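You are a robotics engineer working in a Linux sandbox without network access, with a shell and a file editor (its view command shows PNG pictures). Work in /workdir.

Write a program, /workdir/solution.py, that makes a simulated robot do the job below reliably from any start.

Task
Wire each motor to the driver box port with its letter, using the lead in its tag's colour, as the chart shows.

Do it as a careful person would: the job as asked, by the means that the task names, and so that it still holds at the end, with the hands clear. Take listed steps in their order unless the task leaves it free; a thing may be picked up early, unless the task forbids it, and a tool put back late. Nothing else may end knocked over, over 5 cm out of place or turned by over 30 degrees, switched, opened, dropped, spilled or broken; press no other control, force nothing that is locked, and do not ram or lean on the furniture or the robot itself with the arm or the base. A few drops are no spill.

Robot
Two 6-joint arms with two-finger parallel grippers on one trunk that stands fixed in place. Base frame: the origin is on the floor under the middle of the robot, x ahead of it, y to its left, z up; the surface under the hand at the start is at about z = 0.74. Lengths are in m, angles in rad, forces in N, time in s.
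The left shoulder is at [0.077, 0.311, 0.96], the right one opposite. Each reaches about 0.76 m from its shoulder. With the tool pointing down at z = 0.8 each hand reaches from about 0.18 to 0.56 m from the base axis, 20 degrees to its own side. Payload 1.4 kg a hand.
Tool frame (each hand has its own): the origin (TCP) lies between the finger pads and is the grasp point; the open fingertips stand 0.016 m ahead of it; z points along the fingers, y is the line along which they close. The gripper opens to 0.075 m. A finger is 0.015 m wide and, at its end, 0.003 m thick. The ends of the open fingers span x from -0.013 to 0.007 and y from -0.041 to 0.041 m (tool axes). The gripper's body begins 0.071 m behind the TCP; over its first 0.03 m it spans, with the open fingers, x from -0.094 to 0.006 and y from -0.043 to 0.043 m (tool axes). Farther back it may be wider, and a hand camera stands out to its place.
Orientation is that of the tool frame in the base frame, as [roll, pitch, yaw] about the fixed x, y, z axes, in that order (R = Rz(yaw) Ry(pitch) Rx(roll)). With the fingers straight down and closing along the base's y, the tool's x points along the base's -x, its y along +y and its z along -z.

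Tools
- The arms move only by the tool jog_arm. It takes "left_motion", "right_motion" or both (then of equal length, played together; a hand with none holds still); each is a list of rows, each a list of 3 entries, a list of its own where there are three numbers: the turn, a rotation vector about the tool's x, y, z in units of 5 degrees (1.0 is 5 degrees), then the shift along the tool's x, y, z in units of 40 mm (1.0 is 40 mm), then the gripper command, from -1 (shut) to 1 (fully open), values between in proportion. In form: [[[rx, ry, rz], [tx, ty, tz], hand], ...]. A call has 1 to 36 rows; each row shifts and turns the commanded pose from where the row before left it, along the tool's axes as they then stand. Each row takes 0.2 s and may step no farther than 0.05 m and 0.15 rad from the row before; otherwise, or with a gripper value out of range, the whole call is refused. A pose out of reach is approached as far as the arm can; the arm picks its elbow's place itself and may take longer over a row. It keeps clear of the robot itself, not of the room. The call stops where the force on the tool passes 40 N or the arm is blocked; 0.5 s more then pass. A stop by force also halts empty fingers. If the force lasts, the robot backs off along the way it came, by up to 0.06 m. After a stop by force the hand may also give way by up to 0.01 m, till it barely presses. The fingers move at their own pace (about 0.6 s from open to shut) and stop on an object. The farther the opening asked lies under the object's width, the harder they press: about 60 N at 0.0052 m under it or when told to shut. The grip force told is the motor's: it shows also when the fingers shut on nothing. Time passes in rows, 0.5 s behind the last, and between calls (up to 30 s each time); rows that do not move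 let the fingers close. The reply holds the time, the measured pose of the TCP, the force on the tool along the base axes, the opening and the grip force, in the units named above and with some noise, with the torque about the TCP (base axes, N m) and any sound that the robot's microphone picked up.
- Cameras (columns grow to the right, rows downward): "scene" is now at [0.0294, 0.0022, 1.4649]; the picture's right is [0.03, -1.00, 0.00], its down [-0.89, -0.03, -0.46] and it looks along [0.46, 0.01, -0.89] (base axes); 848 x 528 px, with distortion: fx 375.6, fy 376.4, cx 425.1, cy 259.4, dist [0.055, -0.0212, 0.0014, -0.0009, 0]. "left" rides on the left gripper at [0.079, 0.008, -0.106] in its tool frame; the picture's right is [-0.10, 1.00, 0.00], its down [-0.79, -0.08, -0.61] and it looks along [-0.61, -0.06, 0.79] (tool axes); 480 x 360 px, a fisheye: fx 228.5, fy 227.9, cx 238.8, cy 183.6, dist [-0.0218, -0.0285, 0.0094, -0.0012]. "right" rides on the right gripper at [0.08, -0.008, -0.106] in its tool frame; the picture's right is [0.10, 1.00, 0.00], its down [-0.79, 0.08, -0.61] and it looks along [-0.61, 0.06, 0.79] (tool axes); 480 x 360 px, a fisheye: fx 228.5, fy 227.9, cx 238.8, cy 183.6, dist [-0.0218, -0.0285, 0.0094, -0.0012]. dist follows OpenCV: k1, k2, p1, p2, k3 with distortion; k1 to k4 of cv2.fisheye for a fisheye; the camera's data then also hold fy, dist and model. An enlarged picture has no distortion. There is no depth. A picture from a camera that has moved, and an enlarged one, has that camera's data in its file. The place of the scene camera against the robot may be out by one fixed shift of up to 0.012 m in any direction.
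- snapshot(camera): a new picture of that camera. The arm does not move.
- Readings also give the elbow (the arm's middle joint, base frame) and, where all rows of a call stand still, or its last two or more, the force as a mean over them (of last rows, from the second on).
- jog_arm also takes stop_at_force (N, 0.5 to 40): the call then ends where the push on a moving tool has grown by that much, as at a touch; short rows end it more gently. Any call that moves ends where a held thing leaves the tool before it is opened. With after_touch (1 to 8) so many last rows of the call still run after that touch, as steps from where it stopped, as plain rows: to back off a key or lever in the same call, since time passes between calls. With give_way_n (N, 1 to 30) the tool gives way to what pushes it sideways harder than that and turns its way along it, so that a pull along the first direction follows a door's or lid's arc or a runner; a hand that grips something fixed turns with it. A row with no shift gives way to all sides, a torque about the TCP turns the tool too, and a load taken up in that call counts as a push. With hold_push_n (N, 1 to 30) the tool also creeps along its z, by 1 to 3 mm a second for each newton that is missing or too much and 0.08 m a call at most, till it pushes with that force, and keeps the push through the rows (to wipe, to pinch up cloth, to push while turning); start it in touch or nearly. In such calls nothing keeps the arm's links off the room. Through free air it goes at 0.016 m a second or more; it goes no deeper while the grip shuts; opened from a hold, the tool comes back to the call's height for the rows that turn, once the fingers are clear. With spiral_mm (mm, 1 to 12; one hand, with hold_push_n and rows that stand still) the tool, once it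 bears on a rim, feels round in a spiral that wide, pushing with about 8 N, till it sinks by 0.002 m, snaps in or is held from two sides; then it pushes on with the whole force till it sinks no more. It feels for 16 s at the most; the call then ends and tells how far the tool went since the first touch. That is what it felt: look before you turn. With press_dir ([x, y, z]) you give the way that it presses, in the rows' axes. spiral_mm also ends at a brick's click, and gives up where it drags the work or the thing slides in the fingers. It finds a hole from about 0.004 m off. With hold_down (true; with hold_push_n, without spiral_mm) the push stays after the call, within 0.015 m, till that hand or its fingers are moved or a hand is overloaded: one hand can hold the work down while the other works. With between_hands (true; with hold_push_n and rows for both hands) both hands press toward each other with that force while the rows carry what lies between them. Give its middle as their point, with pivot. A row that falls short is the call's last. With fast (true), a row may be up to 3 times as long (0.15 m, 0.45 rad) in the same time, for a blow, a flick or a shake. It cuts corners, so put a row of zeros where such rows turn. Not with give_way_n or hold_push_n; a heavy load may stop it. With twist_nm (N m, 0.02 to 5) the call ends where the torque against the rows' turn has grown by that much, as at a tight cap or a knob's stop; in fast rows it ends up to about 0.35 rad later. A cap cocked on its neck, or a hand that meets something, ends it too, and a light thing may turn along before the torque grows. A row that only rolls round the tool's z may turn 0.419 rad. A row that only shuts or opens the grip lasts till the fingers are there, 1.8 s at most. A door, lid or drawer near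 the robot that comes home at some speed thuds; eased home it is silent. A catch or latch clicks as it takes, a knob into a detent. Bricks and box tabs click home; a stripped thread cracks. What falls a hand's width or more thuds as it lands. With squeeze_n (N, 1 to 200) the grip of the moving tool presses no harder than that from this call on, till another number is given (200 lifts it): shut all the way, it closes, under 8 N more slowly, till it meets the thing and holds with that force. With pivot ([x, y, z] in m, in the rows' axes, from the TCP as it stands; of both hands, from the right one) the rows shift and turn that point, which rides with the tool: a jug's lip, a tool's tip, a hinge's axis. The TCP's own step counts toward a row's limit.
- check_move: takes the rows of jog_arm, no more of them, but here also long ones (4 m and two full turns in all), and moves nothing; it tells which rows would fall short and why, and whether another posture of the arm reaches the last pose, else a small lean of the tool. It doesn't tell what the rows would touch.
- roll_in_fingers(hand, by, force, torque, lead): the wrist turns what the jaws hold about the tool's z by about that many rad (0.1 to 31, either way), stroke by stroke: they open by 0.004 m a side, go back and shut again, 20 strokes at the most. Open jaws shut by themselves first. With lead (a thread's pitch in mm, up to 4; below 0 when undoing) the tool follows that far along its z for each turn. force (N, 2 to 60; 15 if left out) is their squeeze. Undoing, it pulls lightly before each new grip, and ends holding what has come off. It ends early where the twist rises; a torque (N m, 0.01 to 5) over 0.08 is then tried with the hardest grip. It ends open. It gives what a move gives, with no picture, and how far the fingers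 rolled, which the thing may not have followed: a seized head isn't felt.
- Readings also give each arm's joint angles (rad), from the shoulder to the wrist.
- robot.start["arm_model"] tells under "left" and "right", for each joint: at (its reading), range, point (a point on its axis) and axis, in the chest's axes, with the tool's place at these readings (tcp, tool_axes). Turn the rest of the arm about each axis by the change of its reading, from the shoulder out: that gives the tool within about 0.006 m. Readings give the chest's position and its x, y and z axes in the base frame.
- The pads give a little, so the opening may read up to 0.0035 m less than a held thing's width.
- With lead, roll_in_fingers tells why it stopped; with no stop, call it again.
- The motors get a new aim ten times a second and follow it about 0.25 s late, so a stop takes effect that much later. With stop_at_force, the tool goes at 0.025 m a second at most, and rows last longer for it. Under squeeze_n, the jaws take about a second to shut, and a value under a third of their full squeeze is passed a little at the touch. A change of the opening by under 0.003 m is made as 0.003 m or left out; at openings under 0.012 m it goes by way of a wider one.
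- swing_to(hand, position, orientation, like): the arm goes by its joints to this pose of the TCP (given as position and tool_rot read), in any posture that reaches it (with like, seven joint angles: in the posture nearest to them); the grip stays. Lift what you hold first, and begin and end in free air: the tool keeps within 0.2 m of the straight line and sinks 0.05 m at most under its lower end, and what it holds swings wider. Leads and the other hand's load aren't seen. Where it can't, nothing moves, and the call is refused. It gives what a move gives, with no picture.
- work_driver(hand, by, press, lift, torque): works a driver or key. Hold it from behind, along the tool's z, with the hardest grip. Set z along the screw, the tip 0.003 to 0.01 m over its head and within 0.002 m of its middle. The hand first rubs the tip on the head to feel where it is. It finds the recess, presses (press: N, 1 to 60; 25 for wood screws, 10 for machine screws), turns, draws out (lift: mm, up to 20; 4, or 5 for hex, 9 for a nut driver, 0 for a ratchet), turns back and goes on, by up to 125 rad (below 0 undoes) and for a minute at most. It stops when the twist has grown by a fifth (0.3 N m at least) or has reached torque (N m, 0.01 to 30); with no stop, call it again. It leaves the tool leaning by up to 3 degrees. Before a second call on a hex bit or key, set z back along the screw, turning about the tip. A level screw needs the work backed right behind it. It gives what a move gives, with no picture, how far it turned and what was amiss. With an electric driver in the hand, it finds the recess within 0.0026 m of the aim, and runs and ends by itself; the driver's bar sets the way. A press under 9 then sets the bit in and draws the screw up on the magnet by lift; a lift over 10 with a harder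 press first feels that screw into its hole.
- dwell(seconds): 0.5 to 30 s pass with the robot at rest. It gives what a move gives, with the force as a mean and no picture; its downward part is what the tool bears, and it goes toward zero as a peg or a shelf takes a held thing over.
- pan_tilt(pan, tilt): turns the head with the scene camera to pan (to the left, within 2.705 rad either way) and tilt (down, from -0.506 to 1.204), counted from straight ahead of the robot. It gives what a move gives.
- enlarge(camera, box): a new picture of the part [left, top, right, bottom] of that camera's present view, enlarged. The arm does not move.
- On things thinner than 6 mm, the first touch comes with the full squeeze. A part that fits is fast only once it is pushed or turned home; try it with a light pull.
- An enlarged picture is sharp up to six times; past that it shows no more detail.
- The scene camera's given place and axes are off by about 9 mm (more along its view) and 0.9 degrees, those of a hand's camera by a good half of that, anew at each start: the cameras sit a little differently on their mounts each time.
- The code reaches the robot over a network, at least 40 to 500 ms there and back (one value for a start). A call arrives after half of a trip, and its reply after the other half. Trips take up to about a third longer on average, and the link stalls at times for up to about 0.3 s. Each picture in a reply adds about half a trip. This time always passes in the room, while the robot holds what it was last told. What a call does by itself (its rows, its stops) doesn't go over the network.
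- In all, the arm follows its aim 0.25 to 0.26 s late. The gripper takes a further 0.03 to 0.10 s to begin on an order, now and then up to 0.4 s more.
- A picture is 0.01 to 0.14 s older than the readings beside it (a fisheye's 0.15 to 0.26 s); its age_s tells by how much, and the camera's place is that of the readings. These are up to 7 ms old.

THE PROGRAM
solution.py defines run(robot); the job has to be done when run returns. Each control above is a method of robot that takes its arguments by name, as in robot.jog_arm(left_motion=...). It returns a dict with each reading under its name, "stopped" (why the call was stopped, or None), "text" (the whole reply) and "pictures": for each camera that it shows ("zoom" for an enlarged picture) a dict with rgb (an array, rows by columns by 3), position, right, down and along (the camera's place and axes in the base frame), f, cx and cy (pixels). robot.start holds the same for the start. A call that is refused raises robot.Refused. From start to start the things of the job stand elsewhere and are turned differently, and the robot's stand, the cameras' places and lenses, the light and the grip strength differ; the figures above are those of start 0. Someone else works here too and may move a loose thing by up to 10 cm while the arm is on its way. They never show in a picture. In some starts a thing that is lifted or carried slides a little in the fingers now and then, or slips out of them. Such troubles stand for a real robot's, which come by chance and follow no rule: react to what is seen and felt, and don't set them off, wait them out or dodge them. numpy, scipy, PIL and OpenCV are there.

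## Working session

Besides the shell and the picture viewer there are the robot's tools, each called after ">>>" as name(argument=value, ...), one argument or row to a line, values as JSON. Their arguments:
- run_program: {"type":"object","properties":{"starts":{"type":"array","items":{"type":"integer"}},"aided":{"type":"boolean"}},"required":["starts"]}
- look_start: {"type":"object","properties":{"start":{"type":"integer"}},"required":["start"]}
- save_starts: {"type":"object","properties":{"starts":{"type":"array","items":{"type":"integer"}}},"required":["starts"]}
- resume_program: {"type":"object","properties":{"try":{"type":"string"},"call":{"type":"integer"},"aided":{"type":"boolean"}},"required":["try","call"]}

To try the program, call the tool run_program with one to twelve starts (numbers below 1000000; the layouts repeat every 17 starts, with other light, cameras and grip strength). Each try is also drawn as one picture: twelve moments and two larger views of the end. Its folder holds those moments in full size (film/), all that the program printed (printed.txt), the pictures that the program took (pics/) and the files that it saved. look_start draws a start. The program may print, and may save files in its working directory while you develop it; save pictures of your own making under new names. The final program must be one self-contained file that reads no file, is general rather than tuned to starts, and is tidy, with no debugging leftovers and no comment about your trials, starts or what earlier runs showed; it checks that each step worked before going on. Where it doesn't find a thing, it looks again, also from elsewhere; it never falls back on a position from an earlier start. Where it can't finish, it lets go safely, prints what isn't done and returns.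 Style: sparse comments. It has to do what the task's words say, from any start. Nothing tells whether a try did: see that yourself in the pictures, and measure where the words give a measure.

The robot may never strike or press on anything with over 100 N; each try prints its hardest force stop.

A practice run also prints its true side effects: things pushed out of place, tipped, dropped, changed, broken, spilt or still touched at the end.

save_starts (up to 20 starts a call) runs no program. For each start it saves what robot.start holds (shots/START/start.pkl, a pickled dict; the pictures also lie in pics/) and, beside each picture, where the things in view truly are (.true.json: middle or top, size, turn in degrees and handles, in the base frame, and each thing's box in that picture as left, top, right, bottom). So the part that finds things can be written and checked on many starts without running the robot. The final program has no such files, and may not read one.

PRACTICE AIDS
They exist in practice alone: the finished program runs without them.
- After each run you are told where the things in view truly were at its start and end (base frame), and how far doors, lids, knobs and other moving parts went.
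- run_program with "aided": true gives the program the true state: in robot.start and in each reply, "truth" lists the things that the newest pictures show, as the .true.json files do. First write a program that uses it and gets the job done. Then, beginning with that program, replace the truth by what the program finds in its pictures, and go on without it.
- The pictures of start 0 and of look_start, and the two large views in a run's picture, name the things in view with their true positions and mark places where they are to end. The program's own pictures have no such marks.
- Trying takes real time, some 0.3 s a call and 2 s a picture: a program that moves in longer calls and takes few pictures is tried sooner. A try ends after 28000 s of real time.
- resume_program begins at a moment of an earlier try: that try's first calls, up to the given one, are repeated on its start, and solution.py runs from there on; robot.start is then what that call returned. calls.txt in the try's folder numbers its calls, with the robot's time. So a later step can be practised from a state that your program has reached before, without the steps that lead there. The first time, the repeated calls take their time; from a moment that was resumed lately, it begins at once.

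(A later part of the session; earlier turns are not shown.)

View /workdir/runs/080_start1393/film.png

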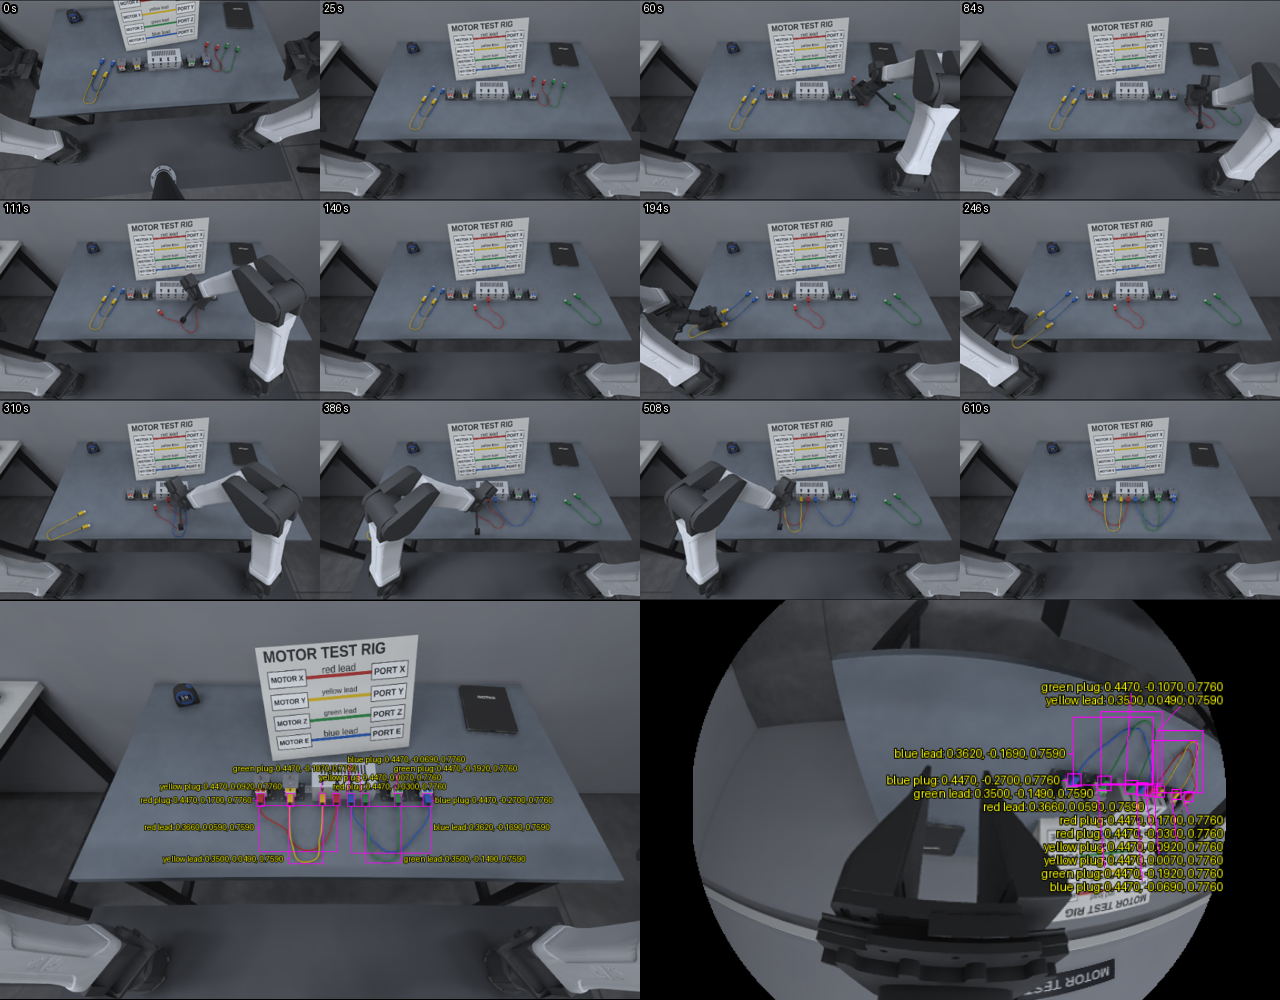

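```bash
cd /workdir; for s in 1393 612345 900006; do ls runs/080_start$s/pics | grep png | tail -8 | tr '\n' ' '; echo; ls runs/080_start$s/pics | grep png | head -12 | tr '\n' ' '; echo; done; tail -5 runs/080_start1393/calls.txt | cut -c1-200; grep -n "print(" solution.py
```

```text
495_zoom.png 497_right.png 498_zoom.png 501_zoom.png 504_zoom.png 506_zoom.png 516_zoom.png 517_zoom.png 
000_left.png 000_right.png 000_scene.png 004_scene.png 005_zoom.png 007_zoom.png 008_left.png 009_zoom.png 014_zoom.png 015_right.png 016_zoom.png 018_zoom.png 
418_zoom.png 422_zoom.png 425_zoom.png 427_zoom.png 429_zoom.png 431_zoom.png 440_zoom.png 441_zoom.png 
000_left.png 000_right.png 000_scene.png 005_scene.png 006_zoom.png 008_zoom.png 009_left.png 010_zoom.png 014_zoom.png 015_right.png 016_zoom.png 019_zoom.png 
413_zoom.png 416_zoom.png 418_zoom.png 420_zoom.png 422_zoom.png 424_zoom.png 434_zoom.png 435_zoom.png 
000_left.png 000_right.png 000_scene.png 003_scene.png 004_zoom.png 006_zoom.png 007_left.png 008_zoom.png 012_zoom.png 013_right.png 014_zoom.png 017_zoom.png 
468 605.2 s jog_arm
469 606.7 s jog_arm
470 609.5 s jog_arm
471 609.7 s enlarge
472 609.9 s enlarge
1864:                print("Trying again:", setback)
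1874:        print("Not done:", setback)
1878:            print(f"Not done: motor {lead.letter} is not wired to port {lead.letter} with the {lead.colour} lead.")
```

```bash
cd /workdir; python3 - <<'E'
from PIL import Image
import glob
rows=[]
for s,names in (("1393",["005_zoom","516_zoom","517_zoom"]),("612345",["006_zoom","440_zoom","441_zoom"])):
    ims=[Image.open(f"runs/080_start{s}/pics/{n}.png").convert("RGB") for n in names]
    print([i.size for i in ims])
    rows.append(ims)
W=640
def fit(i): return i.resize((W,int(i.height*W/i.width)))
cols=[[fit(i) for i in r] for r in rows]
H=max(sum(i.height for i in c) for c in cols)
out=Image.new("RGB",(2*W,H))
for k,c in enumerate(cols):
    y=0
    for i in c:
        out.paste(i,(k*W,y)); y+=i.height
out.save("tmp/check080.png"); print(out.size)
E
```

```text
[(848, 527), (848, 527), (848, 527)]
[(848, 527), (848, 527), (848, 527)]
(1280, 1191)
```

View /workdir/tmp/check080.png

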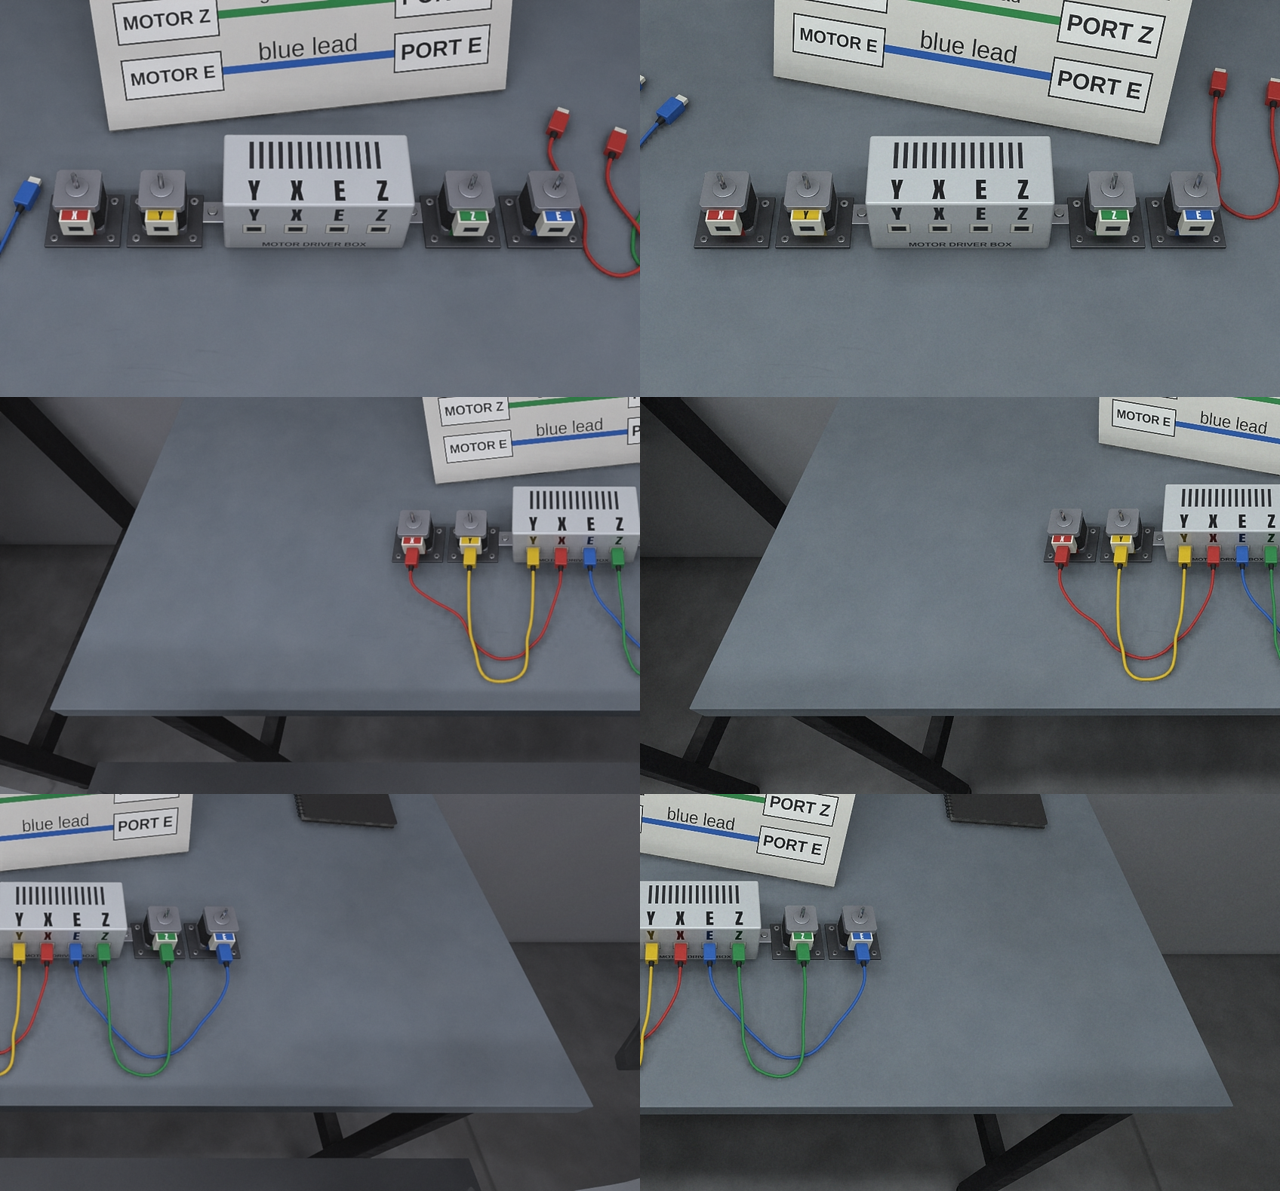

